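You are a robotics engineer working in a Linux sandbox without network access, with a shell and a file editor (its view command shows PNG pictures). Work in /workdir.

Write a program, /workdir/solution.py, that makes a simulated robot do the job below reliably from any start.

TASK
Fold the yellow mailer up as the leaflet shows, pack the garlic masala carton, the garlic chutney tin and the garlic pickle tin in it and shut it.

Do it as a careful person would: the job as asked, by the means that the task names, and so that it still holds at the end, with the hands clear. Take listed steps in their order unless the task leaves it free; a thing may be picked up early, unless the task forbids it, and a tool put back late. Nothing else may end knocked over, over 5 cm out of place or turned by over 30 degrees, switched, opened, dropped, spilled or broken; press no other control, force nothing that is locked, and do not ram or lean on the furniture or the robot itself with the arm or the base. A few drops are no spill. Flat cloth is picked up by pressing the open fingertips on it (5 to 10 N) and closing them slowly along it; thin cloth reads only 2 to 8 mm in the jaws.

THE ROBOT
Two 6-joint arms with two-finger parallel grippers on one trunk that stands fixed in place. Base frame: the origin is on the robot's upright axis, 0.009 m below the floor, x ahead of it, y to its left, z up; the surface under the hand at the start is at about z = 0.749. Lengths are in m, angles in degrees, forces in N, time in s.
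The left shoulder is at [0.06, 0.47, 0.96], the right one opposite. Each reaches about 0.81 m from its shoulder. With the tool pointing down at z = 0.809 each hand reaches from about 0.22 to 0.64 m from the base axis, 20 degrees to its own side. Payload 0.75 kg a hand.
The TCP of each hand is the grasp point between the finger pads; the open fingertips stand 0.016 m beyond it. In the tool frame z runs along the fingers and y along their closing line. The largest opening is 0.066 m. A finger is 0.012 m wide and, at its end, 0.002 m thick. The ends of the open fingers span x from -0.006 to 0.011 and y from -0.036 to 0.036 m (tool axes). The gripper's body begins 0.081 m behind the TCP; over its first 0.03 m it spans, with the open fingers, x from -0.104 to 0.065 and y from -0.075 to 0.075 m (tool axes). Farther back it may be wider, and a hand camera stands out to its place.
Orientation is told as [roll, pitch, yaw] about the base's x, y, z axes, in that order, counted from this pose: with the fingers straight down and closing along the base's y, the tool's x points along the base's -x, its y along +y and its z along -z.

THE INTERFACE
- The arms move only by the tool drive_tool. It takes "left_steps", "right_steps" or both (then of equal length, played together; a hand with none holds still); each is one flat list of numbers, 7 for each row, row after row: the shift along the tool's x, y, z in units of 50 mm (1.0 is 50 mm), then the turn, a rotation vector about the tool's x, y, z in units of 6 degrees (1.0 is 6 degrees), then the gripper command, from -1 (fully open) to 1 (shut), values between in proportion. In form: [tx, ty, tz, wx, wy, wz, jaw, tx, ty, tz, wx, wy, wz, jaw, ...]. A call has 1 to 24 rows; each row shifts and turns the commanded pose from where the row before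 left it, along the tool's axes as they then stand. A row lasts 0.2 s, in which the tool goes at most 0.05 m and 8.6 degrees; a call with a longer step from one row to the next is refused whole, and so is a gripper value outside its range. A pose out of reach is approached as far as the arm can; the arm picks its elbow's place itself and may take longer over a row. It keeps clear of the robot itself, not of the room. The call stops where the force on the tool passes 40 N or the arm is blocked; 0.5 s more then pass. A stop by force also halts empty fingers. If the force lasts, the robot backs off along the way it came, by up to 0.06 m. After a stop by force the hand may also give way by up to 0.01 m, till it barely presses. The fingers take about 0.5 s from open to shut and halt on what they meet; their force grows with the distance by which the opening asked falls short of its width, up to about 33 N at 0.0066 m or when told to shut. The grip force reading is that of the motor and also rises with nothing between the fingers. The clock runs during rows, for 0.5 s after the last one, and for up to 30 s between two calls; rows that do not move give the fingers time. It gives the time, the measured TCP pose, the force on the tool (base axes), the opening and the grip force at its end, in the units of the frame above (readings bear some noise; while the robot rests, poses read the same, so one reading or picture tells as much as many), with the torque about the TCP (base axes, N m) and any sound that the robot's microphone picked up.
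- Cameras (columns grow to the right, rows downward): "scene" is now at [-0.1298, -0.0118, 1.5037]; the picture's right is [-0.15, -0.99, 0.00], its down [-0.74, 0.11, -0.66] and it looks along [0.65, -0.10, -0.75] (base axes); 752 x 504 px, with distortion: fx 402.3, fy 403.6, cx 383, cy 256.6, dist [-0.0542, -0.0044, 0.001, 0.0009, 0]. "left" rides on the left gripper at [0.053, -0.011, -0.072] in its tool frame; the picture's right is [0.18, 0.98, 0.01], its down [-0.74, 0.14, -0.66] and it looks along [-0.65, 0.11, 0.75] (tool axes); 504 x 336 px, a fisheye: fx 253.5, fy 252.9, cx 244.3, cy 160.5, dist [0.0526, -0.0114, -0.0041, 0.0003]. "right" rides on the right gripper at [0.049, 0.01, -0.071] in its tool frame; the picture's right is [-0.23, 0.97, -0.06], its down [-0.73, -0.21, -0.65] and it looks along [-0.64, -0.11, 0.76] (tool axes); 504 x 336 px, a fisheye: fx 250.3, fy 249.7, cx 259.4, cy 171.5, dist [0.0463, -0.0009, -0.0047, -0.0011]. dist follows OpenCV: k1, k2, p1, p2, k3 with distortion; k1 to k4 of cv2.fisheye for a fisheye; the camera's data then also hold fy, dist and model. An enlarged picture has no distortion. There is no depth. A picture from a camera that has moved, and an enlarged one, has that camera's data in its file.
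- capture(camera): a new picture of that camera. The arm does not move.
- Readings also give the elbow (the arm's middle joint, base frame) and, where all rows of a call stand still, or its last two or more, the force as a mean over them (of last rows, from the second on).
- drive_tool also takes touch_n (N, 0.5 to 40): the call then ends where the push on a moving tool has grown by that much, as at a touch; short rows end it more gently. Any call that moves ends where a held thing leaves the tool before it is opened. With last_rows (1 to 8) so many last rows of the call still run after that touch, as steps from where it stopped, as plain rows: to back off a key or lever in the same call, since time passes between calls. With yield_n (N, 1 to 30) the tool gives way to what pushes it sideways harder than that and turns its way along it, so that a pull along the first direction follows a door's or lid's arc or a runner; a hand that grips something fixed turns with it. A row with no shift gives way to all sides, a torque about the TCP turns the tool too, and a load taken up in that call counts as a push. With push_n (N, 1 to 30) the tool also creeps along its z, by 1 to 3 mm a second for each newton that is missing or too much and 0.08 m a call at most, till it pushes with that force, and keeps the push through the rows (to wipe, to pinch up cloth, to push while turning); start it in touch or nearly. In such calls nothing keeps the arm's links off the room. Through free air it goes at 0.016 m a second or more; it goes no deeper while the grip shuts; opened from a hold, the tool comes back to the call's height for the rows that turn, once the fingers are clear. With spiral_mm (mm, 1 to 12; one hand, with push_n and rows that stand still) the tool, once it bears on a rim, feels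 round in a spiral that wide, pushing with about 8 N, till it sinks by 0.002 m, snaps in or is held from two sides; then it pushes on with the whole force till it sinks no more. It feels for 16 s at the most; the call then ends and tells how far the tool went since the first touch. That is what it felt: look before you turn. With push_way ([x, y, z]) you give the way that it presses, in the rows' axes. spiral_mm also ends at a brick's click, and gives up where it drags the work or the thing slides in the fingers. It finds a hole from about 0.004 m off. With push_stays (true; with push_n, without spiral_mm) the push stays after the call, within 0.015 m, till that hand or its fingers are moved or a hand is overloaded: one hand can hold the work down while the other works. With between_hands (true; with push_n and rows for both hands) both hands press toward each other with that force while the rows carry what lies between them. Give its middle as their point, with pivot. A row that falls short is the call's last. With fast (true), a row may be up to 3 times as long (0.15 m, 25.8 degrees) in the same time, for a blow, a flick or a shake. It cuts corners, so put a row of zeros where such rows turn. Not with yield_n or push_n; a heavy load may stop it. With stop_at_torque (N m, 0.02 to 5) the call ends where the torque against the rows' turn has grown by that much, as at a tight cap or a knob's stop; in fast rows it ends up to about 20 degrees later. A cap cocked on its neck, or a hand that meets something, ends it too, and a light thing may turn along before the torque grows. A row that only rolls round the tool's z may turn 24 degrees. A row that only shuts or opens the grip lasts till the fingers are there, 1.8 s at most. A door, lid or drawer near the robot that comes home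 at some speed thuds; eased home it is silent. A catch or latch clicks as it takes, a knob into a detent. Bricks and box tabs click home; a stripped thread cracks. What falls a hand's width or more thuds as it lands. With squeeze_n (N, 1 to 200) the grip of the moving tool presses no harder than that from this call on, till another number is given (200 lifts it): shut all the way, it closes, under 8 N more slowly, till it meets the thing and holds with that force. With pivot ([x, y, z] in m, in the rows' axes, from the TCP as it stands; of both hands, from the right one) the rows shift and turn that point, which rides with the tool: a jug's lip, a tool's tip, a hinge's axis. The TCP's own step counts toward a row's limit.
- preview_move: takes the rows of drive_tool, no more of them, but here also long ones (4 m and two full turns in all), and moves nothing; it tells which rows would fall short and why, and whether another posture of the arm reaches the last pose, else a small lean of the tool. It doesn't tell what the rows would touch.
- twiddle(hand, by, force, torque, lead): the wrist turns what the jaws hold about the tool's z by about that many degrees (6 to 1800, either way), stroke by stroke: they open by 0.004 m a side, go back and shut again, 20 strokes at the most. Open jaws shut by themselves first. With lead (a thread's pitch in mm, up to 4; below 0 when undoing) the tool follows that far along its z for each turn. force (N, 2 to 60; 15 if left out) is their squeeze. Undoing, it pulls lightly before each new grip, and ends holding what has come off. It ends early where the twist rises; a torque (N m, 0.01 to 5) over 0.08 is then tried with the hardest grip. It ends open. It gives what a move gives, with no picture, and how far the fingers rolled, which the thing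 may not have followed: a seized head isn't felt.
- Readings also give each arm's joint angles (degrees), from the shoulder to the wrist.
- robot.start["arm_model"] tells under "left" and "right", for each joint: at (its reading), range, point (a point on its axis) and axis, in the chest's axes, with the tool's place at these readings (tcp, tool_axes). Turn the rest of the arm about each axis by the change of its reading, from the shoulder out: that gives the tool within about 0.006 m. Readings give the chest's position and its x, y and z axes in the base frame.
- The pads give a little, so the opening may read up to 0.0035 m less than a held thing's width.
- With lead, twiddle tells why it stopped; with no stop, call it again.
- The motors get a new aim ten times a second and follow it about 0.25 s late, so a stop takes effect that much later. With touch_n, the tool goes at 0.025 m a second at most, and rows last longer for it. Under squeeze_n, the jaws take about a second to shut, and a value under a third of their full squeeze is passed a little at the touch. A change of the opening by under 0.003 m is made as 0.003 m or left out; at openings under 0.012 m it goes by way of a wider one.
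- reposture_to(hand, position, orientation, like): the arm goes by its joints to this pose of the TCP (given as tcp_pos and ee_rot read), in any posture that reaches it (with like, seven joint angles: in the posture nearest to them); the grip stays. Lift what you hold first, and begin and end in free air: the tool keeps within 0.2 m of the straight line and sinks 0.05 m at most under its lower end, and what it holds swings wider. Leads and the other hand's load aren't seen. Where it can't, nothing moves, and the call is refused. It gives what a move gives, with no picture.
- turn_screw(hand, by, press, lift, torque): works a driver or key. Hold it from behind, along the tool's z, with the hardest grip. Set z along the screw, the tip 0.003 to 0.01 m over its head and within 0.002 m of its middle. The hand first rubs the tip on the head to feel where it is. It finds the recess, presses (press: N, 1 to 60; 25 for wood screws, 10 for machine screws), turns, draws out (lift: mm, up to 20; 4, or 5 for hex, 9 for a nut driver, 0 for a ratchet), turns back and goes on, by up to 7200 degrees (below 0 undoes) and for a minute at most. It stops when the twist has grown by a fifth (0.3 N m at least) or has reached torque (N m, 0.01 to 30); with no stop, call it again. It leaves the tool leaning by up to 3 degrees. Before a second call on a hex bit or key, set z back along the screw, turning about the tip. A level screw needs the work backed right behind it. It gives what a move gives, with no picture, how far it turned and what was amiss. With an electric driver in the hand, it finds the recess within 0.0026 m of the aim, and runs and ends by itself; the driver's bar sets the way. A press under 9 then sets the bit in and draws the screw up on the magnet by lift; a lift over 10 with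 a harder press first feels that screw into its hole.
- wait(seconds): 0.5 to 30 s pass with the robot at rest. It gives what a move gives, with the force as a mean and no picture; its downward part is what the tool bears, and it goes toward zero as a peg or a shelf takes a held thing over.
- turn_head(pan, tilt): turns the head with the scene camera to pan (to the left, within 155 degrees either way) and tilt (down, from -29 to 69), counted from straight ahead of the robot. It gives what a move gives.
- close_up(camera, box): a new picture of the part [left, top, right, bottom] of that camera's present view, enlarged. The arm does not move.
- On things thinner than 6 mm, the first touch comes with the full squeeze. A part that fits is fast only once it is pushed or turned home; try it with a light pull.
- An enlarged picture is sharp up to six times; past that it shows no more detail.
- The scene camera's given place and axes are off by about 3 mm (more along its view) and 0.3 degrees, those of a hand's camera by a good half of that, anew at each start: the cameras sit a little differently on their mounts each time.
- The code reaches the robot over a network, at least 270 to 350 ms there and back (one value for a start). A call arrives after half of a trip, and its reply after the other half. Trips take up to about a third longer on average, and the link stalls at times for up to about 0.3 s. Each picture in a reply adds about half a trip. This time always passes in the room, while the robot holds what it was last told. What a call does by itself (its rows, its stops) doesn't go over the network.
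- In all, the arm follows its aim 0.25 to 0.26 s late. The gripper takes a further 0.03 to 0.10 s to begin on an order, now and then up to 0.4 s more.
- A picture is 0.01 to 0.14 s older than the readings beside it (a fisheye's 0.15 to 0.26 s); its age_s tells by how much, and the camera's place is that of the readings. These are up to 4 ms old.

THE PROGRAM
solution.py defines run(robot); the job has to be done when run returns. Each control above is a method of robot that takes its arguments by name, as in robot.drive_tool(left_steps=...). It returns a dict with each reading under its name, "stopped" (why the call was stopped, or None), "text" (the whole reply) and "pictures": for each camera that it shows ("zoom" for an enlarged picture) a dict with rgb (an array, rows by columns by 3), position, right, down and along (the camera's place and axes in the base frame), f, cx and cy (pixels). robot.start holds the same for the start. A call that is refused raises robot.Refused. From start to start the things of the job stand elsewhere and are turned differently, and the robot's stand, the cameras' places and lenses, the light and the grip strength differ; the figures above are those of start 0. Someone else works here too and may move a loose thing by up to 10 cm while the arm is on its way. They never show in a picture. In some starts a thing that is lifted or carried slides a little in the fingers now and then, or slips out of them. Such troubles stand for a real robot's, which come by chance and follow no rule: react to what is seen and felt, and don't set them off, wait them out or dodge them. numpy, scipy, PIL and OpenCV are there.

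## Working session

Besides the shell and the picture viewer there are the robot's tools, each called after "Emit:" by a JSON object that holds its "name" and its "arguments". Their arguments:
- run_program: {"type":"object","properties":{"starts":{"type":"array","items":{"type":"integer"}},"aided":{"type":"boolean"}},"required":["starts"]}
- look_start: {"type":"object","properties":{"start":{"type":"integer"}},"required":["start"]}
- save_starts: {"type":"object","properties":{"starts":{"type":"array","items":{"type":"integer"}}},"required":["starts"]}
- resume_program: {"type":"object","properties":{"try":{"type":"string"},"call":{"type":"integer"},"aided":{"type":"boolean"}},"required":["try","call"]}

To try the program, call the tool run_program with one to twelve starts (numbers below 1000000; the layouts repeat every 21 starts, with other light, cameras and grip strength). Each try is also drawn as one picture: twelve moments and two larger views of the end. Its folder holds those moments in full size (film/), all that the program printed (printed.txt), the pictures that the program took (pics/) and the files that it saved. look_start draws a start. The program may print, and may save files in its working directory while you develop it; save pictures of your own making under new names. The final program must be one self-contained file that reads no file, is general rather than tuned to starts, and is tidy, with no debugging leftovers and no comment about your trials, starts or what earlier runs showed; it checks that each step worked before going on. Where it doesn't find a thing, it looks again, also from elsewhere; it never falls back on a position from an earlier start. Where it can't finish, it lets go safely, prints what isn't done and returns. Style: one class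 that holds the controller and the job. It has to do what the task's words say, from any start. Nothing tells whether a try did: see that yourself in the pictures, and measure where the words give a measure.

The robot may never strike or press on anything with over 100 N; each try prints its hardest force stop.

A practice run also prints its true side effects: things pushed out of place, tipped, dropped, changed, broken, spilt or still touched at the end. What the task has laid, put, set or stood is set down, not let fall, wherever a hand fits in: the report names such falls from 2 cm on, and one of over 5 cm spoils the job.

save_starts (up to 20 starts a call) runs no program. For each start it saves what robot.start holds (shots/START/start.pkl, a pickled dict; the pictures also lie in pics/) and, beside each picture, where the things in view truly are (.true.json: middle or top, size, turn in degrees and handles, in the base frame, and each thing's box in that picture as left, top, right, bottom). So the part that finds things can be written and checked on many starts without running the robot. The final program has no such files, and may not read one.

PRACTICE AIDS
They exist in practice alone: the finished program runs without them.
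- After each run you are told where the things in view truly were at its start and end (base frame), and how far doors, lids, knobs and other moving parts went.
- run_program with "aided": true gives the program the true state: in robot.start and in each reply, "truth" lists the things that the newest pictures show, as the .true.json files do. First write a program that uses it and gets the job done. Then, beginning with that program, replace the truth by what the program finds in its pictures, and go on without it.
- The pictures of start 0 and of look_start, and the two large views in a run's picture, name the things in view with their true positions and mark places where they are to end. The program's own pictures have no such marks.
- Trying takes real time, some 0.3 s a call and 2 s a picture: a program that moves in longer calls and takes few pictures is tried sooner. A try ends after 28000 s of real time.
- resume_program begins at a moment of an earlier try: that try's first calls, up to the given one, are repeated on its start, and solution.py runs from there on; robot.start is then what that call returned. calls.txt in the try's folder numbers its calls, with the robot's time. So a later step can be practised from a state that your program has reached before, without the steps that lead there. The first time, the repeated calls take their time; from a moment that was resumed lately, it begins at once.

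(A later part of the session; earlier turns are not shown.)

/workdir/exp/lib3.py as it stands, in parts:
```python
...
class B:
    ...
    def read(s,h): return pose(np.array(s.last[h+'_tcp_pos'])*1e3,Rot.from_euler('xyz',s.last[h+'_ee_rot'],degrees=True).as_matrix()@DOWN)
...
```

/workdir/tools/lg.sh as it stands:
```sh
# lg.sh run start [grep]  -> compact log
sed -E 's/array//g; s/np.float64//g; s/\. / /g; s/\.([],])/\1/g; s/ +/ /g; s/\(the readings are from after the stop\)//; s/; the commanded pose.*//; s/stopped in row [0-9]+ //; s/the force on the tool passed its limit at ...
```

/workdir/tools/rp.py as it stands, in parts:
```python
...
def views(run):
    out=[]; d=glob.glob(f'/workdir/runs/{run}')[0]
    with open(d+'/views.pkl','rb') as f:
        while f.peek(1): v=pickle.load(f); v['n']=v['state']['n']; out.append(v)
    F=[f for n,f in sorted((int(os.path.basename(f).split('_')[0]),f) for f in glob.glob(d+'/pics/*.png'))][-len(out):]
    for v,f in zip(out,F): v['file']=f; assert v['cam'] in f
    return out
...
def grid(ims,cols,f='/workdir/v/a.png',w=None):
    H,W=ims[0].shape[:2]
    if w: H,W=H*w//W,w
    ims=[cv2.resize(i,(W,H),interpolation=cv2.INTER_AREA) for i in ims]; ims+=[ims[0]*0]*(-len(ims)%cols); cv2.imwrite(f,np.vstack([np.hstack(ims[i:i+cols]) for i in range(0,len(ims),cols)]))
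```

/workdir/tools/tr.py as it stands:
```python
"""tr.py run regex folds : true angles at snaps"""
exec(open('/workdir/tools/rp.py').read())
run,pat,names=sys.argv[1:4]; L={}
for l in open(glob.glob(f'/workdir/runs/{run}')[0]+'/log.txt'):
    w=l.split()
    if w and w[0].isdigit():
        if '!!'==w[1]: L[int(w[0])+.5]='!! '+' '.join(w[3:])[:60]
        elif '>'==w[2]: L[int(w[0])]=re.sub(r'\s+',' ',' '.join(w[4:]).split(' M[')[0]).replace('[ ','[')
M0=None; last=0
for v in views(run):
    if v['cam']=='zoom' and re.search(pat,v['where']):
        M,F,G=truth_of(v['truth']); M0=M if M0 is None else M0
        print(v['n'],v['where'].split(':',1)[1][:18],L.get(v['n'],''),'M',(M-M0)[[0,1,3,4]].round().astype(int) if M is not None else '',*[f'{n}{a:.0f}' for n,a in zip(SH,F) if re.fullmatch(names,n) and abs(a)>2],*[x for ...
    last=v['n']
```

Emit:
{"name": "run_program", "arguments": {"starts": [21,22,23,27,28,29,30,31], "aided": true}}

```text
start 21: the program ran to its end; ended at 1320 s after 571 calls; force stops 0; side effects: none; picture: runs/060_start21/film.png
truly, at the start (base frame, m): yellow mailer middle [0.385, -0.125, 0.751], turned -104.0 degrees; garlic masala carton middle [0.431, -0.356, 0.758], turned 136.0 degrees; yellow mailer inside top [0.388, -0.126, 0.752], turned -104.0 degrees; garlic chutney tin middle [0.655, 0.153, 0.759], turned -22.0 degrees; garlic pickle tin middle [0.251, -0.498, 0.761], turned -156.0 degrees; yellow mailer left front ear middle [0.326, 0.017, 0.751], turned to -0.0 degrees (shut 90.0, open 0.0); yellow mailer front wall middle [0.295, -0.102, 0.751], turned to 0.0 degrees (shut 90.0, open 0.0); yellow mailer left outer wall middle [0.417, 0.001, 0.751], turned to 0.0 degrees (shut 90.0, open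 0.0); yellow mailer left wall top middle [0.425, 0.035, 0.751], turned to 0.0 degrees (shut 90.0, open 0.0); yellow mailer left inner wall middle [0.434, 0.068, 0.751], turned to 0.0 degrees (shut 90.0, open 0.0); yellow mailer right inner wall middle [0.335, -0.318, 0.751], turned to 0.0 degrees (shut 90.0, open 0.0); yellow mailer right front ear middle [0.265, -0.221, 0.751], turned to -0.0 degrees (shut 90.0, open 0.0); yellow mailer right wall top middle [0.344, -0.284, 0.751], turned to 0.0 degrees (shut 90.0, open 0.0); yellow mailer left back ear middle [0.504, -0.029, 0.751], turned to 0.0 degrees (shut 90.0, open 0.0); yellow mailer right outer wall middle [0.352, -0.251, 0.751], turned to 0.0 degrees (shut 90.0, open 0.0); yellow mailer back wall middle [0.475, -0.148, 0.751], turned to -0.0 degrees (shut 90.0, open 0.0)
truly, at the end (base frame, m): yellow mailer middle [0.356, -0.011, 0.751], turned -77.0 degrees; garlic masala carton middle [0.357, 0.021, 0.761], turned -167.0 degrees; garlic chutney tin middle [0.344, -0.048, 0.762], turned -70.0 degrees; yellow mailer right wall top middle [0.378, -0.103, 0.814], turned to 88.5 degrees (shut 90.0, open 0.0); yellow mailer right front ear middle [0.345, -0.111, 0.781], turned to 89.5 degrees (shut 90.0, open 0.0); yellow mailer right outer wall middle [0.379, -0.107, 0.782], turned to 89.6 degrees (shut 90.0, open 0.0); yellow mailer right lid wing middle [0.377, -0.096, 0.788], turned to 89.1 degrees (shut 90.0, open 0.0); yellow mailer right inner wall middle [0.378, -0.1, 0.783], turned to 90.8 degrees (shut 90.0, open 0.0); yellow mailer front wall middle [0.296, -0.025, 0.782], turned to 89.3 degrees (shut 90.0, open 0.0); yellow mailer tuck flap middle [0.3, -0.024, 0.781], turned to 90.8 degrees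 (shut 90.0, open 0.0); yellow mailer lid middle [0.357, -0.011, 0.811], turned to 91.0 degrees (shut 90.0, open 0.0)
truly, parts that move: yellow mailer left front ear turns from 90 (shut) to 0 (open) degrees: -0 at the start, -21.9 to 134.8 on the way, 89.5 at the end; yellow mailer front wall turns from 90 (shut) to 0 (open) degrees: 0 at the start, 0 to 142.5 on the way, 89.3 at the end; yellow mailer left outer wall turns from 90 (shut) to 0 (open) degrees: 0 at the start, -0.3 to 90.4 on the way, 89.6 at the end; yellow mailer left wall top turns from 90 (shut) to 0 (open) degrees: 0 at the start, -1.6 to 88.9 on the way, 87.7 at the end; yellow mailer left inner wall turns from 90 (shut) to 0 (open) degrees: 0 at the start, -0.2 to 108.3 on the way, 91.6 at the end; yellow mailer right inner wall turns from 90 (shut) to 0 (open) degrees: 0 at the start, -0.1 to 102.2 on the way, 90.8 at the end; yellow mailer right front ear turns from 90 (shut) to 0 (open) degrees: -0 at the start, -13.1 to 135.6 on the way, 89.5 at the end; yellow mailer right wall top turns from 90 (shut) to 0 (open) degrees: 0 at the start, 0 to 99.3 on the way, 88.5 at the end

start 22: the program ran to its end; ended at 1375 s after 622 calls; force stops 0; side effects: none; picture: runs/060_start22/film.png
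truly, at the start (base frame, m): yellow mailer middle [0.33, -0.029, 0.733], turned -88.0 degrees; garlic masala carton middle [0.367, -0.367, 0.741], turned 66.0 degrees; yellow mailer inside top [0.334, -0.029, 0.735], turned -88.0 degrees; garlic chutney tin middle [0.464, 0.24, 0.741], turned -104.0 degrees; garlic pickle tin middle [0.583, -0.153, 0.744], turned -82.0 degrees; yellow mailer right inner wall middle [0.336, -0.228, 0.733], turned to 0.0 degrees (shut 90.0, open 0.0); yellow mailer right wall top middle [0.335, -0.194, 0.733], turned to 0.0 degrees (shut 90.0, open 0.0); yellow mailer right outer wall middle [0.334, -0.159, 0.733], turned to 0.0 degrees (shut 90.0, open 0.0); yellow mailer right back ear middle [0.426, -0.149, 0.733], turned to 0.0 degrees (shut 90.0, open 0.0); yellow mailer right front ear middle [0.242, -0.154, 0.733], turned to -0.0 degrees (shut 90.0, open 0.0); yellow mailer left outer wall middle [0.326, 0.101, 0.733], turned to 0.0 degrees (shut 90.0, open 0.0); yellow mailer left front ear middle [0.235, 0.091, 0.733], turned to -0.0 degrees (shut 90.0, open 0.0); yellow mailer left wall top middle [0.325, 0.136, 0.733], turned to 0.0 degrees (shut 90.0, open 0.0); yellow mailer front wall middle [0.238, -0.032, 0.733], turned to 0.0 degrees (shut 90.0, open 0.0); yellow mailer left inner wall middle [0.324, 0.17, 0.733], turned to 0.0 degrees (shut 90.0, open 0.0); yellow mailer right lid wing middle [0.519, -0.134, 0.733], turned to 0.0 degrees (shut 90.0, open 0.0)
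truly, at the end (base frame, m): yellow mailer middle [0.343, -0.005, 0.733], turned -76.0 degrees; garlic masala carton middle [0.343, 0.031, 0.744], turned -167.0 degrees; garlic chutney tin middle [0.329, -0.041, 0.744], turned -180.0 degrees; yellow mailer right wall top middle [0.366, -0.098, 0.797], turned to 83.4 degrees (shut 90.0, open 0.0); yellow mailer right front ear middle [0.332, -0.106, 0.764], turned to 89.5 degrees (shut 90.0, open 0.0); yellow mailer right outer wall middle [0.366, -0.101, 0.765], turned to 89.6 degrees (shut 90.0, open 0.0); yellow mailer right inner wall middle [0.365, -0.094, 0.766], turned to 95.9 degrees (shut 90.0, open 0.0); yellow mailer right lid wing middle [0.364, -0.09, 0.771], turned to 89.1 degrees (shut 90.0, open 0.0); yellow mailer lid middle [0.343, -0.005, 0.794], turned to 91.0 degrees (shut 90.0, open 0.0); yellow mailer front wall middle [0.283, -0.02, 0.765], turned to 89.3 degrees (shut 90.0, open 0.0); yellow mailer tuck flap middle [0.288, -0.019, 0.764], turned to 93.5 degrees (shut 90.0, open 0.0)
truly, parts that move: yellow mailer right inner wall turns from 90 (shut) to 0 (open) degrees: 0 at the start, 0 to 110.4 on the way, 95.9 at the end; yellow mailer right wall top turns from 90 (shut) to 0 (open) degrees: 0 at the start, 0 to 87.2 on the way, 83.4 at the end; yellow mailer right outer wall turns from 90 (shut) to 0 (open) degrees: 0 at the start, -0.1 to 90.4 on the way, 89.6 at the end; yellow mailer right back ear turns from 90 (shut) to 0 (open) degrees: 0 at the start, -22.1 to 134.1 on the way, 89.5 at the end; yellow mailer right front ear turns from 90 (shut) to 0 (open) degrees: -0 at the start, -16.8 to 135.6 on the way, 89.5 at the end; yellow mailer left outer wall turns from 90 (shut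) to 0 (open) degrees: 0 at the start, -2.8 to 90.4 on the way, 89.6 at the end; yellow mailer left front ear turns from 90 (shut) to 0 (open) degrees: -0 at the start, -22.3 to 135.6 on the way, 89.5 at the end; yellow mailer left wall top turns from 90 (shut) to 0 (open) degrees: 0 at the start, 0 to 89.8 on the way, 88.6 at the end

start 23: the program ran to its end; ended at 186 s after 102 calls; force stops 0; side effects: none; picture: runs/060_start23/film.png
truly, at the start (base frame, m): yellow mailer middle [0.255, 0.017, 0.733], turned -85.0 degrees; garlic masala carton middle [0.487, -0.255, 0.741], turned 176.0 degrees; yellow mailer inside top [0.259, 0.017, 0.734], turned -85.0 degrees; garlic chutney tin middle [0.466, -0.175, 0.741], turned 60.0 degrees; garlic pickle tin middle [0.539, 0.352, 0.744], turned 174.0 degrees; yellow mailer left back ear middle [0.336, 0.146, 0.733], turned to 0.0 degrees (shut 90.0, open 0.0); yellow mailer right inner wall middle [0.272, -0.182, 0.733], turned to 0.0 degrees (shut 90.0, open 0.0); yellow mailer right back ear middle [0.356, -0.098, 0.733], turned to 0.0 degrees (shut 90.0, open 0.0); yellow mailer right wall top middle [0.269, -0.148, 0.733], turned to 0.0 degrees (shut 90.0, open 0.0); yellow mailer back wall middle [0.348, 0.025, 0.733], turned to -0.0 degrees (shut 90.0, open 0.0); yellow mailer right lid wing middle [0.449, -0.078, 0.733], turned to 0.0 degrees (shut 90.0, open 0.0); yellow mailer left outer wall middle [0.244, 0.146, 0.733], turned to 0.0 degrees (shut 90.0, open 0.0); yellow mailer left lid wing middle [0.43, 0.142, 0.733], turned to 0.0 degrees (shut 90.0, open 0.0); yellow mailer left wall top middle [0.241, 0.181, 0.733], turned to 0.0 degrees (shut 90.0, open 0.0);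 yellow mailer right outer wall middle [0.266, -0.113, 0.733], turned to 0.0 degrees (shut 90.0, open 0.0); yellow mailer lid middle [0.439, 0.032, 0.733], turned to -0.0 degrees (shut 90.0, open 0.0)
truly, at the end (base frame, m): yellow mailer middle [0.255, 0.017, 0.733], turned -85.0 degrees; garlic masala carton middle [0.444, -0.19, 0.741], turned 175.0 degrees; yellow mailer inside top [0.259, 0.017, 0.734], turned -85.0 degrees; garlic chutney tin middle [0.61, -0.282, 0.741], turned 61.0 degrees; garlic pickle tin middle [0.539, 0.352, 0.744], turned 174.0 degrees; yellow mailer right lid wing middle [0.449, -0.078, 0.733], turned to 0.0 degrees (shut 90.0, open 0.0); yellow mailer right back ear middle [0.356, -0.098, 0.733], turned to 0.0 degrees (shut 90.0, open 0.0); yellow mailer right inner wall middle [0.272, -0.182, 0.733], turned to 0.0 degrees (shut 90.0, open 0.0); yellow mailer right wall top middle [0.269, -0.148, 0.733], turned to 0.0 degrees (shut 90.0, open 0.0); yellow mailer right outer wall middle [0.266, -0.113, 0.733], turned to 0.0 degrees (shut 90.0, open 0.0); yellow mailer lid middle [0.439, 0.032, 0.733], turned to -0.0 degrees (shut 90.0, open 0.0); yellow mailer back wall middle [0.348, 0.025, 0.733], turned to -0.0 degrees (shut 90.0, open 0.0); yellow mailer tuck flap middle [0.526, 0.04, 0.733], turned to -0.0 degrees (shut 90.0, open 0.0); yellow mailer right front ear middle [0.174, -0.113, 0.733], turned to -0.0 degrees (shut 90.0, open 0.0); yellow mailer left lid wing middle [0.43, 0.142, 0.733], turned to 0.0 degrees (shut 90.0, open 0.0); yellow mailer front wall middle [0.162, 0.009, 0.733], turned to 0.0 degrees (shut 90.0, open 0.0)
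truly, parts that move: yellow mailer left back ear turns from 90 (shut) to 0 (open) degrees: 0 at the start, 0 to 0 on the way, 0 at the end; yellow mailer right inner wall turns from 90 (shut) to 0 (open) degrees: 0 at the start, 0 to 0 on the way, 0 at the end; yellow mailer right back ear turns from 90 (shut) to 0 (open) degrees: 0 at the start, 0 to 0 on the way, 0 at the end; yellow mailer right wall top turns from 90 (shut) to 0 (open) degrees: 0 at the start, 0 to 0 on the way, 0 at the end; yellow mailer back wall turns from 90 (shut) to 0 (open) degrees: -0 at the start, -0 to -0 on the way, -0 at the end; yellow mailer right lid wing turns from 90 (shut) to 0 (open) degrees: 0 at the start, 0 to 0 on the way, 0 at the end; yellow mailer left outer wall turns from 90 (shut) to 0 (open) degrees: 0 at the start, 0 to 0 on the way, 0 at the end; yellow mailer left lid wing turns from 90 (shut) to 0 (open) degrees: 0 at the start, 0 to 0 on the way, 0 at the end
Stopped: the right arm does not follow. Not done: 1, 2, 3, 4, 5, 6, 7, 8, 9, 10, 11, 12, 13, 14, 15, 16.
The hands are not clear: the right arm does not follow.

start 27: the program ran to its end; ended at 1444 s after 646 calls; force stops 0; side effects: none; picture: runs/060_start27/film.png
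truly, at the start (base frame, m): yellow mailer middle [0.349, 0.083, 0.739], turned -82.0 degrees; garlic masala carton middle [0.6, -0.141, 0.748], turned -141.0 degrees; yellow mailer inside top [0.353, 0.084, 0.74], turned -82.0 degrees; garlic chutney tin middle [0.398, 0.481, 0.747], turned -89.0 degrees; garlic pickle tin middle [0.503, -0.187, 0.749], turned 155.0 degrees; yellow mailer right inner wall middle [0.377, -0.114, 0.739], turned to 0.0 degrees (shut 90.0, open 0.0); yellow mailer right wall top middle [0.372, -0.08, 0.739], turned to 0.0 degrees (shut 90.0, open 0.0); yellow mailer right outer wall middle [0.367, -0.046, 0.739], turned to 0.0 degrees (shut 90.0, open 0.0); yellow mailer right front ear middle [0.275, -0.051, 0.739], turned to -0.0 degrees (shut 90.0, open 0.0); yellow mailer right back ear middle [0.457, -0.026, 0.739], turned to 0.0 degrees (shut 90.0, open 0.0); yellow mailer left outer wall middle [0.331, 0.212, 0.739], turned to 0.0 degrees (shut 90.0, open 0.0); yellow mailer left back ear middle [0.423, 0.217, 0.739], turned to 0.0 degrees (shut 90.0, open 0.0); yellow mailer left wall top middle [0.326, 0.246, 0.739], turned to 0.0 degrees (shut 90.0, open 0.0); yellow mailer left inner wall middle [0.322, 0.28, 0.739], turned to 0.0 degrees (shut 90.0, open 0.0); yellow mailer front wall middle [0.257, 0.07, 0.739], turned to 0.0 degrees (shut 90.0, open 0.0); yellow mailer left front ear middle [0.241, 0.192, 0.739], turned to -0.0 degrees (shut 90.0, open 0.0)
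truly, at the end (base frame, m): yellow mailer middle [0.35, -0.008, 0.739], turned -76.0 degrees; garlic masala carton middle [0.341, 0.026, 0.751], turned -166.0 degrees; garlic chutney tin middle [0.33, -0.04, 0.75], turned 174.0 degrees; yellow mailer right wall top middle [0.373, -0.1, 0.802], turned to 85.5 degrees (shut 90.0, open 0.0); yellow mailer right front ear middle [0.34, -0.109, 0.769], turned to 89.5 degrees (shut 90.0, open 0.0); yellow mailer right outer wall middle [0.374, -0.104, 0.77], turned to 89.6 degrees (shut 90.0, open 0.0); yellow mailer right inner wall middle [0.372, -0.097, 0.771], turned to 93.8 degrees (shut 90.0, open 0.0); yellow mailer right lid wing middle [0.371, -0.093, 0.776], turned to 89.1 degrees (shut 90.0, open 0.0); yellow mailer right back ear middle [0.406, -0.092, 0.768], turned to 89.6 degrees (shut 90.0, open 0.0); yellow mailer front wall middle [0.29, -0.024, 0.77], turned to 89.2 degrees (shut 90.0, open 0.0); yellow mailer tuck flap middle [0.294, -0.023, 0.769], turned to 91.0 degrees (shut 90.0, open 0.0); yellow mailer lid middle [0.35, -0.008, 0.799], turned to 90.9 degrees (shut 90.0, open 0.0)
truly, parts that move: yellow mailer right inner wall turns from 90 (shut) to 0 (open) degrees: 0 at the start, -0.2 to 110.2 on the way, 93.8 at the end; yellow mailer right wall top turns from 90 (shut) to 0 (open) degrees: 0 at the start, 0 to 87.9 on the way, 85.5 at the end; yellow mailer right outer wall turns from 90 (shut) to 0 (open) degrees: 0 at the start, -2.2 to 90.4 on the way, 89.6 at the end; yellow mailer right front ear turns from 90 (shut) to 0 (open) degrees: -0 at the start, -23.2 to 135.7 on the way, 89.5 at the end; yellow mailer right back ear turns from 90 (shut) to 0 (open) degrees: 0 at the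 start, -7.8 to 135 on the way, 89.6 at the end; yellow mailer left outer wall turns from 90 (shut) to 0 (open) degrees: 0 at the start, -2.7 to 90.4 on the way, 89.6 at the end; yellow mailer left back ear turns from 90 (shut) to 0 (open) degrees: 0 at the start, -23.5 to 134.4 on the way, 89.5 at the end; yellow mailer left wall top turns from 90 (shut) to 0 (open) degrees: 0 at the start, 0 to 88.9 on the way, 87.8 at the end

start 28: the program ran to its end; ended at 1345 s after 586 calls; force stops 1, the hardest at 40 N; side effects: none; picture: runs/060_start28/film.png
truly, at the start (base frame, m): yellow mailer middle [0.293, 0.086, 0.745], turned -92.0 degrees; garlic masala carton middle [0.432, -0.348, 0.753], turned -95.0 degrees; yellow mailer inside top [0.297, 0.086, 0.746], turned -92.0 degrees; garlic chutney tin middle [0.511, -0.147, 0.754], turned -148.0 degrees; garlic pickle tin middle [0.346, 0.41, 0.756], turned 104.0 degrees; yellow mailer right wall top middle [0.286, -0.078, 0.745], turned to 0.0 degrees (shut 90.0, open 0.0); yellow mailer right inner wall middle [0.285, -0.113, 0.745], turned to 0.0 degrees (shut 90.0, open 0.0); yellow mailer right back ear middle [0.38, -0.04, 0.745], turned to 0.0 degrees (shut 90.0, open 0.0); yellow mailer right outer wall middle [0.288, -0.044, 0.745], turned to 0.0 degrees (shut 90.0, open 0.0); yellow mailer right lid wing middle [0.474, -0.032, 0.745], turned to 0.0 degrees (shut 90.0, open 0.0); yellow mailer right front ear middle [0.197, -0.032, 0.745], turned to -0.0 degrees (shut 90.0, open 0.0); yellow mailer back wall middle [0.386, 0.082, 0.745], turned to -0.0 degrees (shut 90.0, open 0.0); yellow mailer left outer wall middle [0.299, 0.216, 0.745], turned to 0.0 degrees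 (shut 90.0, open 0.0); yellow mailer left back ear middle [0.39, 0.205, 0.745], turned to 0.0 degrees (shut 90.0, open 0.0); yellow mailer lid middle [0.478, 0.078, 0.745], turned to -0.0 degrees (shut 90.0, open 0.0); yellow mailer left wall top middle [0.3, 0.251, 0.745], turned to 0.0 degrees (shut 90.0, open 0.0)
truly, at the end (base frame, m): yellow mailer middle [0.345, -0.005, 0.745], turned -75.0 degrees; garlic pickle tin middle [0.389, -0.029, 0.759], turned 78.0 degrees; yellow mailer right wall top middle [0.37, -0.096, 0.808], turned to 78.6 degrees (shut 90.0, open 0.0); yellow mailer right front ear middle [0.337, -0.105, 0.775], turned to 89.6 degrees (shut 90.0, open 0.0); yellow mailer right outer wall middle [0.371, -0.1, 0.776], turned to 89.7 degrees (shut 90.0, open 0.0); yellow mailer right inner wall middle [0.369, -0.093, 0.778], turned to 100.6 degrees (shut 90.0, open 0.0); yellow mailer right lid wing middle [0.368, -0.089, 0.782], turned to 89.1 degrees (shut 90.0, open 0.0); yellow mailer front wall middle [0.285, -0.02, 0.776], turned to 89.2 degrees (shut 90.0, open 0.0); yellow mailer tuck flap middle [0.29, -0.019, 0.775], turned to 91.2 degrees (shut 90.0, open 0.0); yellow mailer lid middle [0.345, -0.004, 0.805], turned to 90.9 degrees (shut 90.0, open 0.0)
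truly, parts that move: yellow mailer right wall top turns from 90 (shut) to 0 (open) degrees: 0 at the start, 0 to 88.3 on the way, 78.6 at the end; yellow mailer right inner wall turns from 90 (shut) to 0 (open) degrees: 0 at the start, -0.1 to 108.1 on the way, 100.6 at the end; yellow mailer right back ear turns from 90 (shut) to 0 (open) degrees: 0 at the start, -1.7 to 134.9 on the way, 89.5 at the end; yellow mailer right outer wall turns from 90 (shut) to 0 (open) degrees: 0 at the start, -1 to 90.4 on the way, 89.7 at the end; yellow mailer right lid wing turns from 90 (shut) to 0 (open) degrees: 0 at the start, -1.1 to 147 on the way, 89.1 at the end; yellow mailer right front ear turns from 90 (shut) to 0 (open) degrees: -0 at the start, -23.2 to 134.6 on the way, 89.6 at the end; yellow mailer back wall turns from 90 (shut) to 0 (open) degrees: -0 at the start, -0 to 143 on the way, 91.2 at the end; yellow mailer left outer wall turns from 90 (shut) to 0 (open) degrees: 0 at the start, -0.7 to 90.4 on the way, 89.6 at the end

start 29: the program ran to its end; ended at 1471 s after 634 calls; force stops 0; side effects: none; picture: runs/060_start29/film.png
truly, at the start (base frame, m): yellow mailer middle [0.343, 0.028, 0.733], turned -64.0 degrees; garlic masala carton middle [0.637, -0.146, 0.742], turned -34.0 degrees; yellow mailer inside top [0.347, 0.03, 0.735], turned -64.0 degrees; garlic chutney tin middle [0.596, -0.352, 0.742], turned -136.0 degrees; garlic pickle tin middle [0.482, 0.329, 0.743], turned 135.0 degrees; yellow mailer left lid wing middle [0.462, 0.208, 0.733], turned to 0.0 degrees (shut 90.0, open 0.0); yellow mailer left back ear middle [0.372, 0.178, 0.733], turned to 0.0 degrees (shut 90.0, open 0.0); yellow mailer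 lid middle [0.509, 0.109, 0.733], turned to -0.0 degrees (shut 90.0, open 0.0); yellow mailer back wall middle [0.427, 0.069, 0.733], turned to -0.0 degrees (shut 90.0, open 0.0); yellow mailer left outer wall middle [0.286, 0.145, 0.733], turned to 0.0 degrees (shut 90.0, open 0.0); yellow mailer left wall top middle [0.271, 0.176, 0.733], turned to 0.0 degrees (shut 90.0, open 0.0); yellow mailer right inner wall middle [0.43, -0.151, 0.733], turned to 0.0 degrees (shut 90.0, open 0.0); yellow mailer left inner wall middle [0.256, 0.207, 0.733], turned to 0.0 degrees (shut 90.0, open 0.0); yellow mailer right wall top middle [0.415, -0.12, 0.733], turned to 0.0 degrees (shut 90.0, open 0.0); yellow mailer right front ear middle [0.314, -0.122, 0.733], turned to -0.0 degrees (shut 90.0, open 0.0); yellow mailer right outer wall middle [0.4, -0.089, 0.733], turned to 0.0 degrees (shut 90.0, open 0.0)
truly, at the end (base frame, m): yellow mailer middle [0.346, -0.002, 0.733], turned -76.0 degrees; garlic pickle tin middle [0.388, -0.029, 0.746], turned 97.0 degrees; yellow mailer right wall top middle [0.369, -0.095, 0.796], turned to 86.4 degrees (shut 90.0, open 0.0); yellow mailer right front ear middle [0.336, -0.103, 0.764], turned to 89.5 degrees (shut 90.0, open 0.0); yellow mailer right outer wall middle [0.37, -0.098, 0.765], turned to 89.6 degrees (shut 90.0, open 0.0); yellow mailer right lid wing middle [0.368, -0.087, 0.771], turned to 89.1 degrees (shut 90.0, open 0.0); yellow mailer right inner wall middle [0.368, -0.091, 0.766], turned to 93.0 degrees (shut 90.0, open 0.0); yellow mailer front wall middle [0.286, -0.017, 0.764], turned to 89.2 degrees (shut 90.0, open 0.0); yellow mailer tuck flap middle [0.29, -0.016, 0.764], turned to 91.1 degrees (shut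 90.0, open 0.0); yellow mailer lid middle [0.347, -0.002, 0.794], turned to 90.9 degrees (shut 90.0, open 0.0)
truly, parts that move: yellow mailer left lid wing turns from 90 (shut) to 0 (open) degrees: 0 at the start, 0 to 147 on the way, 89.1 at the end; yellow mailer left back ear turns from 90 (shut) to 0 (open) degrees: 0 at the start, -22.8 to 134.4 on the way, 89.5 at the end; yellow mailer lid turns from 90 (shut) to 0 (open) degrees: -0 at the start, -6.6 to 91 on the way, 90.9 at the end; yellow mailer back wall turns from 90 (shut) to 0 (open) degrees: -0 at the start, -0 to 143.4 on the way, 91.2 at the end; yellow mailer left outer wall turns from 90 (shut) to 0 (open) degrees: 0 at the start, -2.4 to 90.4 on the way, 89.6 at the end; yellow mailer left wall top turns from 90 (shut) to 0 (open) degrees: 0 at the start, 0 to 98.2 on the way, 89.2 at the end; yellow mailer right inner wall turns from 90 (shut) to 0 (open) degrees: 0 at the start, -0.3 to 109.9 on the way, 93 at the end; yellow mailer left inner wall turns from 90 (shut) to 0 (open) degrees: 0 at the start, 0 to 100.5 on the way, 90.1 at the end

start 30: the program ran to its end; ended at 1396 s after 601 calls; force stops 0; side effects: none; picture: runs/060_start30/film.png
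truly, at the start (base frame, m): yellow mailer middle [0.346, 0.134, 0.744], turned -69.0 degrees; garlic masala carton middle [0.477, -0.107, 0.753], turned -150.0 degrees; yellow mailer inside top [0.35, 0.135, 0.745], turned -69.0 degrees; garlic chutney tin middle [0.302, -0.186, 0.752], turned 7.0 degrees; garlic pickle tin middle [0.326, 0.477, 0.755], turned -72.0 degrees; yellow mailer left back ear middle [0.388, 0.281, 0.744], turned to 0.0 degrees (shut 90.0, open 0.0); yellow mailer left wall top middle [0.287, 0.288, 0.744], turned to 0.0 degrees (shut 90.0, open 0.0); yellow mailer left outer wall middle [0.299, 0.255, 0.744], turned to 0.0 degrees (shut 90.0, open 0.0); yellow mailer left lid wing middle [0.479, 0.304, 0.744], turned to 0.0 degrees (shut 90.0, open 0.0); yellow mailer left inner wall middle [0.274, 0.32, 0.744], turned to 0.0 degrees (shut 90.0, open 0.0); yellow mailer back wall middle [0.433, 0.167, 0.744], turned to -0.0 degrees (shut 90.0, open 0.0); yellow mailer lid middle [0.518, 0.2, 0.744], turned to -0.0 degrees (shut 90.0, open 0.0); yellow mailer left front ear middle [0.217, 0.215, 0.744], turned to -0.0 degrees (shut 90.0, open 0.0); yellow mailer right front ear middle [0.305, -0.013, 0.744], turned to -0.0 degrees (shut 90.0, open 0.0); yellow mailer tuck flap middle [0.6, 0.232, 0.744], turned to -0.0 degrees (shut 90.0, open 0.0); yellow mailer right wall top middle [0.406, -0.02, 0.744], turned to 0.0 degrees (shut 90.0, open 0.0)
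truly, at the end (base frame, m): yellow mailer middle [0.342, -0.003, 0.744], turned -76.0 degrees; garlic pickle tin middle [0.386, -0.029, 0.758], turned -129.0 degrees; yellow mailer right wall top middle [0.366, -0.095, 0.807], turned to 86.4 degrees (shut 90.0, open 0.0); yellow mailer right front ear middle [0.332, -0.103, 0.774], turned to 89.5 degrees (shut 90.0, open 0.0); yellow mailer right outer wall middle [0.366, -0.098, 0.775], turned to 89.6 degrees (shut 90.0, open 0.0); yellow mailer right inner wall middle [0.365, -0.091, 0.776], turned to 93.0 degrees (shut 90.0, open 0.0); yellow mailer right lid wing middle [0.364, -0.087, 0.781], turned to 89.1 degrees (shut 90.0, open 0.0); yellow mailer front wall middle [0.282, -0.018, 0.775], turned to 89.3 degrees (shut 90.0, open 0.0); yellow mailer tuck flap middle [0.287, -0.017, 0.774], turned to 92.1 degrees (shut 90.0, open 0.0); yellow mailer lid middle [0.342, -0.003, 0.804], turned to 90.9 degrees (shut 90.0, open 0.0)
truly, parts that move: yellow mailer left back ear turns from 90 (shut) to 0 (open) degrees: 0 at the start, -22.1 to 134.3 on the way, 89.5 at the end; yellow mailer left wall top turns from 90 (shut) to 0 (open) degrees: 0 at the start, 0 to 87.9 on the way, 85.2 at the end; yellow mailer left outer wall turns from 90 (shut) to 0 (open) degrees: 0 at the start, -0.5 to 90.4 on the way, 89.6 at the end; yellow mailer left lid wing turns from 90 (shut) to 0 (open) degrees: 0 at the start, 0 to 145.3 on the way, 89.1 at the end; yellow mailer left inner wall turns from 90 (shut) to 0 (open) degrees: 0 at the start, 0 to 110.8 on the way, 94.1 at the end; yellow mailer back wall turns from 90 (shut) to 0 (open) degrees: -0 at the start, -0 to 142 on the way, 91.2 at the end; yellow mailer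 lid turns from 90 (shut) to 0 (open) degrees: -0 at the start, -11.4 to 91.1 on the way, 90.9 at the end; yellow mailer left front ear turns from 90 (shut) to 0 (open) degrees: -0 at the start, -13.4 to 135.4 on the way, 89.5 at the end

start 31: the program ran to its end; ended at 1408 s after 604 calls; force stops 0; side effects: none; picture: runs/060_start31/film.png
truly, at the start (base frame, m): yellow mailer middle [0.289, 0.017, 0.733], turned -85.0 degrees; garlic masala carton middle [0.392, 0.355, 0.741], turned 79.0 degrees; yellow mailer inside top [0.293, 0.017, 0.734], turned -85.0 degrees; garlic chutney tin middle [0.573, -0.201, 0.741], turned -29.0 degrees; garlic pickle tin middle [0.437, -0.209, 0.744], turned -108.0 degrees; yellow mailer left back ear middle [0.369, 0.147, 0.733], turned to 0.0 degrees (shut 90.0, open 0.0); yellow mailer left outer wall middle [0.277, 0.146, 0.733], turned to 0.0 degrees (shut 90.0, open 0.0); yellow mailer left wall top middle [0.274, 0.181, 0.733], turned to 0.0 degrees (shut 90.0, open 0.0); yellow mailer left inner wall middle [0.27, 0.215, 0.733], turned to 0.0 degrees (shut 90.0, open 0.0); yellow mailer back wall middle [0.382, 0.026, 0.733], turned to -0.0 degrees (shut 90.0, open 0.0); yellow mailer left lid wing middle [0.463, 0.144, 0.733], turned to 0.0 degrees (shut 90.0, open 0.0); yellow mailer left front ear middle [0.186, 0.13, 0.733], turned to -0.0 degrees (shut 90.0, open 0.0); yellow mailer right outer wall middle [0.301, -0.113, 0.733], turned to 0.0 degrees (shut 90.0, open 0.0); yellow mailer right wall top middle [0.304, -0.147, 0.733], turned to 0.0 degrees (shut 90.0, open 0.0); yellow mailer right inner wall middle [0.308, -0.181, 0.733], turned to 0.0 degrees (shut 90.0, open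 0.0); yellow mailer right back ear middle [0.392, -0.096, 0.733], turned to 0.0 degrees (shut 90.0, open 0.0)
truly, at the end (base frame, m): yellow mailer middle [0.354, -0.014, 0.733], turned -76.0 degrees; garlic masala carton middle [0.348, 0.022, 0.744], turned 14.0 degrees; garlic chutney tin middle [0.331, -0.051, 0.744], turned 86.0 degrees; garlic pickle tin middle [0.39, -0.037, 0.747], turned -54.0 degrees; yellow mailer right wall top middle [0.376, -0.107, 0.796], turned to 87.3 degrees (shut 90.0, open 0.0); yellow mailer right front ear middle [0.343, -0.115, 0.763], turned to 89.5 degrees (shut 90.0, open 0.0); yellow mailer right outer wall middle [0.377, -0.11, 0.765], turned to 89.6 degrees (shut 90.0, open 0.0); yellow mailer right lid wing middle [0.374, -0.099, 0.77], turned to 89.1 degrees (shut 90.0, open 0.0); yellow mailer right inner wall middle [0.375, -0.103, 0.765], turned to 92.0 degrees (shut 90.0, open 0.0); yellow mailer right back ear middle [0.408, -0.099, 0.762], turned to 89.6 degrees (shut 90.0, open 0.0); yellow mailer front wall middle [0.293, -0.029, 0.764], turned to 89.3 degrees (shut 90.0, open 0.0); yellow mailer tuck flap middle [0.298, -0.028, 0.763], turned to 91.6 degrees (shut 90.0, open 0.0); yellow mailer lid middle [0.354, -0.014, 0.794], turned to 90.9 degrees (shut 90.0, open 0.0)
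truly, parts that move: yellow mailer left back ear turns from 90 (shut) to 0 (open) degrees: 0 at the start, -22.6 to 134.8 on the way, 89.5 at the end; yellow mailer left outer wall turns from 90 (shut) to 0 (open) degrees: 0 at the start, -0.8 to 90.4 on the way, 89.6 at the end; yellow mailer left wall top turns from 90 (shut) to 0 (open) degrees: 0 at the start, 0 to 93 on the way, 87.7 at the end; yellow mailer left inner wall turns from 90 (shut) to 0 (open) degrees: 0 at the start, 0 to 106.4 on the way, 91.6 at the end; yellow mailer back wall turns from 90 (shut) to 0 (open) degrees: -0 at the start, -0.1 to 143.4 on the way, 91.2 at the end; yellow mailer left lid wing turns from 90 (shut) to 0 (open) degrees: 0 at the start, 0 to 146.2 on the way, 89.1 at the end; yellow mailer left front ear turns from 90 (shut) to 0 (open) degrees: -0 at the start, -15 to 135.9 on the way, 89.5 at the end; yellow mailer right outer wall turns from 90 (shut) to 0 (open) degrees: 0 at the start, -0.3 to 90.4 on the way, 89.6 at the end
```

```bash
cd /workdir && W=230 bash tools/lg.sh 060 23 | tail -24; for s in 21 22 27 28 29 30 31; do echo "== $s"; W=170 bash tools/lg.sh 060 $s '!! [a-z]|FAILED|REFUSED|pinch .* False' | grep -v 'click, click'; done
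```

```text
45 67s sight right met0.99 [0.4 -1.8 1.2 -0.2 0.3 -0.4]
48 73s sight right met0.88 [-0.3 -0.2 -0.5 0 -0.5 0.1]
51 77s look survey:7.calibrate:15 True met0.99 M[256.1 10.7 734.7 4.7] err[1.1 -6.3 1.7 -0.3] 
52 77s sight right met0.97 [0.7 0 -0.3 0.2 0.1 0.1]
55 82s sight right met0.89 [2.1 -1.6 0.2 0.4 0.8 0.6]
58 87s sight right met0.96 [0.2 0.7 0.3 -0.3 0.3 0.2]
61 94s sight right met0.99 [0.1 -0.3 -0 -0 -0 -0.1]
63 99s errors right [-0 -0.2 0 -0.5 0.8 -2.2 2.1 -2.6 2.1 -0 0.2 -0 2 0.3 -0.3 0.1 -0.1 -0 ]
63 99s table 4.999999560214309 [132.1 -0.1 734.7] leaflet (([653.3, 62.3]), (13.431028870681663))
63 99s MARK 0
63 99s STEP setting the goods aside
64 99s spot find_goods:4 pickle tin [541 344 0] true [539 352 744 174 0]
64 99s spot find_goods:4 chutney tin [467 -181 90] true [466 -175 741 60 0]
64 99s spot find_goods:4 masala carton [488 -260 0] true [487 -255 741 176 0]
68 109s spot set_aside:21.take:11 chutney tin [467 -180 0] true [466 -175 741 60 0]
78 128s spot set_aside:39.find_goods:4 chutney tin [610 -290 0] true [610 -282 741 61 0]
81 134s spot set_aside:21.take:11 masala carton [492 -260 175] true [487 -255 741 176 0]
87 147s spot set_aside:21.take:11 masala carton [444 -195 174] true [444 -190 741 175 0]
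89 149s spot set_aside:21.take:11 masala carton [461 -197 85] true [444 -190 741 175 0]
91 154s spot set_aside:21.take:11 masala carton [444 -195 174] true [444 -190 741 175 0]
94 159s spot set_aside:21.take:26.find_goods:4 masala carton [446 -195 175] true [444 -190 741 175 0]
97 166s spot set_aside:21.take:11 masala carton [459 -197 84] true [444 -190 741 175 0]
99 !! set_aside:21.take:9 None None right hand out of reach, approached as far as the arm can: row 9 (row 9: joint 6 at its end (1 is at the shoulder); short by 0.002 m and 7.0 degrees)
100 !! set_aside:21.take:9 None None right hand out of reach, approached as far as the arm can: row 15 (row 15: joint 6 at its end (1 is at the shoulder); short by 0.003 m and 1.0 degrees)
== 21
545 !! shut_lid:10.cup:1 (right hand): the held thing left the tool
== 22
501 !! fold_wing:1.relocate:7.grab_wall:9 None None right hand out of reach, approached as far as the arm can: row 2 (row 2: the arm would meet the robot's body; short by
502 !! fold_wing:1.relocate:7.grab_wall:9 None None right hand out of reach, approached as far as the arm can: row 1 (row 1: the arm would meet the robot's body; short by
503 !! fold_wing:1.relocate:7.grab_wall:9 None None right hand out of reach, approached as far as the arm can: row 1 (row 1: the arm would meet the robot's body; short by
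504 !! fold_wing:1.relocate:7.grab_wall:9 None None right hand out of reach, approached as far as the arm can: row 1 (row 1: the arm would meet the robot's body; short by
505 !! fold_wing:1.relocate:7.grab_wall:10 None None right hand out of reach, approached as far as the arm can: row 1 (row 1: the arm would meet the robot's body; short b
506 !! fold_wing:1.relocate:7.grab_wall:10 None None right hand out of reach, approached as far as the arm can: row 1 (row 1: the arm would meet the robot's body; short b
507 !! fold_wing:1.relocate:7.grab_wall:10 None None right hand out of reach, approached as far as the arm can: row 1 (row 1: the arm would meet the robot's body; short b
508 !! fold_wing:1.relocate:7.grab_wall:10 None None right hand out of reach, approached as far as the arm can: row 1 (row 1: the arm would meet the robot's body; short b
509 !! fold_wing:1.relocate:7.grab_wall:12 None None right hand out of reach, approached as far as the arm can: row 1 (row 1: the arm would meet the robot's body; short b
510 !! fold_wing:1.relocate:7.grab_wall:12 None None right hand out of reach, approached as far as the arm can: row 1 (row 1: the arm would meet the robot's body; short b
511 !! fold_wing:1.relocate:7.grab_wall:12 None None right hand out of reach, approached as far as the arm can: row 1 (row 1: the arm would meet the robot's body; short b
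512 !! fold_wing:1.relocate:7.grab_wall:12 None None right hand out of reach, approached as far as the arm can: row 1 (row 1: the arm would meet the robot's body; short b
596 !! shut_lid:10.cup:1 (right hand): the held thing left the tool
== 27
== 28
402 !! roll_side:26.hold:14 (right hand):  40 N 
== 29
== 30
575 !! shut_lid:10.cup:1 (right hand): the held thing left the tool
== 31
```

```bash
cd /workdir && export OMP_NUM_THREADS=1; W=210 bash tools/lg.sh 060 22 '^(4[89][0-9]|5[01][0-9]) .*(look|spot|ANCHOR|STEP)' | cut -c1-150; echo; python tools/tr.py 060_start28 'roll_side|pack|fold_|shut' '[LR][t]' | awk '{k=$(NF-1)$NF; if(k!=p)print; p=k}' | cut -c1-150;  W=150 bash tools/lg.sh 060 28 '^(38[5-9]|39[0-9]|40[0-9]) '; python - <<'EOF'
exec(open('/workdir/tools/rp.py').read())
V=[v for v in views('060_start23') if v['cam']=='right' and 80<=v['n']<=97]
grid([cv2.imread(v['file']) for v in V],3)
EOF
```

```text
480 1052s spot pack:7.take:11 masala carton [367 -367 66] true [367 -367 741 66 0]
486 1063s look pack:7.stow:10 True met0.77 M[325.4 -6.1 736.8 -0.4] err[-0.6 -1.1 3.8 0.6] b91 f90 l-3(-1) Lbe95 Rbe90 Lfe89 Rfe95 Lo89 Ro89 Lt88(90) 
494 1080s look pack:7.stow:25 True met0.71 M[324.6 -6.1 736.8 -0.4] err[-1.4 -1.1 3.8 0.6] b90 f90 Lbe96 Rbe90 Lfe89 Rfe95 Lo89 Ro89 Lt87(90) Rt92(87)
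496 1083s spot pack:3.find_goods:4 masala carton [337 27 180] true [332 28 744 179 0]
496 1083s STEP folding the left wing
499 1093s look fold_wing:1.relocate:7.grab_wall:7 True met0.66 M[324.4 -6.1 736.8 -0.4] err[-1.6 -1.1 3.8 0.6] b90 f91 Lbe96 Rbe90 Lfe89 Rfe95 Lo89 Ro
513 1108s look fold_wing:1.relocate:7.grab_wall:13 True met0.71 M[324.2 -6.5 736.8 -0.1] err[-1.8 -1.5 3.8 -0.1] b90 f90 Lbe97 Rbe90 Lfe89 Rfe95 Lo89 
518 1115s look fold_wing:1.relocate:17 True met0.69 M[354.5 6.9 736.8 1.2] err[-1.5 -1.1 3.8 0.2] b90 f90 Lbe96 Rbe90 Lfe89 Rfe94 Lo89 Ro89 Lt86(90) R

176 2.hold:11.look:11  M [0 0 0 0]
218 2.hold:11.look:11  M [-3  3 -1  0]
239 16.look:11  M [-3  4  0  0]
296 7.look:11  M [-6  1  0  0] Lt31
326 26.hold:11.look:11  M [-7  2  2  0] Lt79 !! None click, click
330 26.hold:15.look:11  M [-7  2  2  0] Lt86
375 5.hold:11.look:11  M [-9  7  1  0] Lt86 Rt32
398 26.hold:11.look:11  M [-9  8  1  0] Lt86 Rt79 !! None click, click
403 26.hold:15.look:11  M [-9  9  1  3] Lt86 Rt79 !! stopped in row 9 (right hand): the force on the tool passed 
407 29.look:11  M [-5  7  4  0] Lt86 Rt79
482 1.relocate:17.look  M [10 -4  2  0] Lt85 Rt79
490 2.grab_wall:13.loo  M [10 -1  2  0] Lt85 Rt80
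509 1.relocate:7.grab_  M [ 8 -1  2  0] Lt85 Rt79
555 6.look:11  M [11  7 19  0] Lt86
572 22.look:11  M [ 0 -3 18  0] Lt84 Rt79
385 881s > roll_side:19.close_wall:12.rock:1 r w8.6 off[5.3 2.3 8.1] F10 
386 884s > roll_side:19.close_wall:18.rock:1 r w9.2 off[5.5 2.8 10.9] F15 
387 885s > roll_side:19.close_wall:19.rock:1 r w9.0 off[5.6 2.7 10.9] F16 
388 !! roll_side:19.close_wall:20.rock:1 None click, click
388 888s > roll_side:19.close_wall:20.rock:1 r w8.6 off[5.6 2.1 9.9] F28 
389 890s > roll_side:19.close_wall:21.rock:1 r w8.5 off[5.7 2.5 9.9] F11 
398 908s look roll_side:26.hold:11 True met0.76 M[336.1 7.2 749.8 -1.8] err[0.1 1.2 4.8 0.2] b90 f89 Lbe92 Rbe94(90) Lfe87(90) Rfe90 Lo89 Ro89 Lt87 Rt
401 913s ANCHOR roll_side:26.hold:13 right [12.8 1.4 15.5 1.3 -2.5 -1.7] [13.6 1.5 15.1 1.5 -2.6 -1.7]
402 !! roll_side:26.hold:14 (right hand):  40 N 
403 916s look roll_side:26.hold:15 True met0.73 M[339.3 8.8 749.8 -1.7] err[3.3 1.8 2.8 0.3] TILT3.0 b90 f92(89) l-4(-0) Lbe92 Rbe98(90!!) Lfe87 Rfe90
407 924s look roll_side:29 True met0.70 M[340.6 5.2 749.8 0.7] err[0.6 0.2 4.8 -0.3] b90 f89 l-3 Lbe93(90) Rbe99 Lfe87(90) Rfe89 Lo89 Ro89 Lt87 Rt94(7
407 924s MARK 9
407 924s STEP packing the pickle tin
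409 928s spot pack:3.find_goods:4 pickle tin [348 411 0] true [346 410 756 104 0]
```

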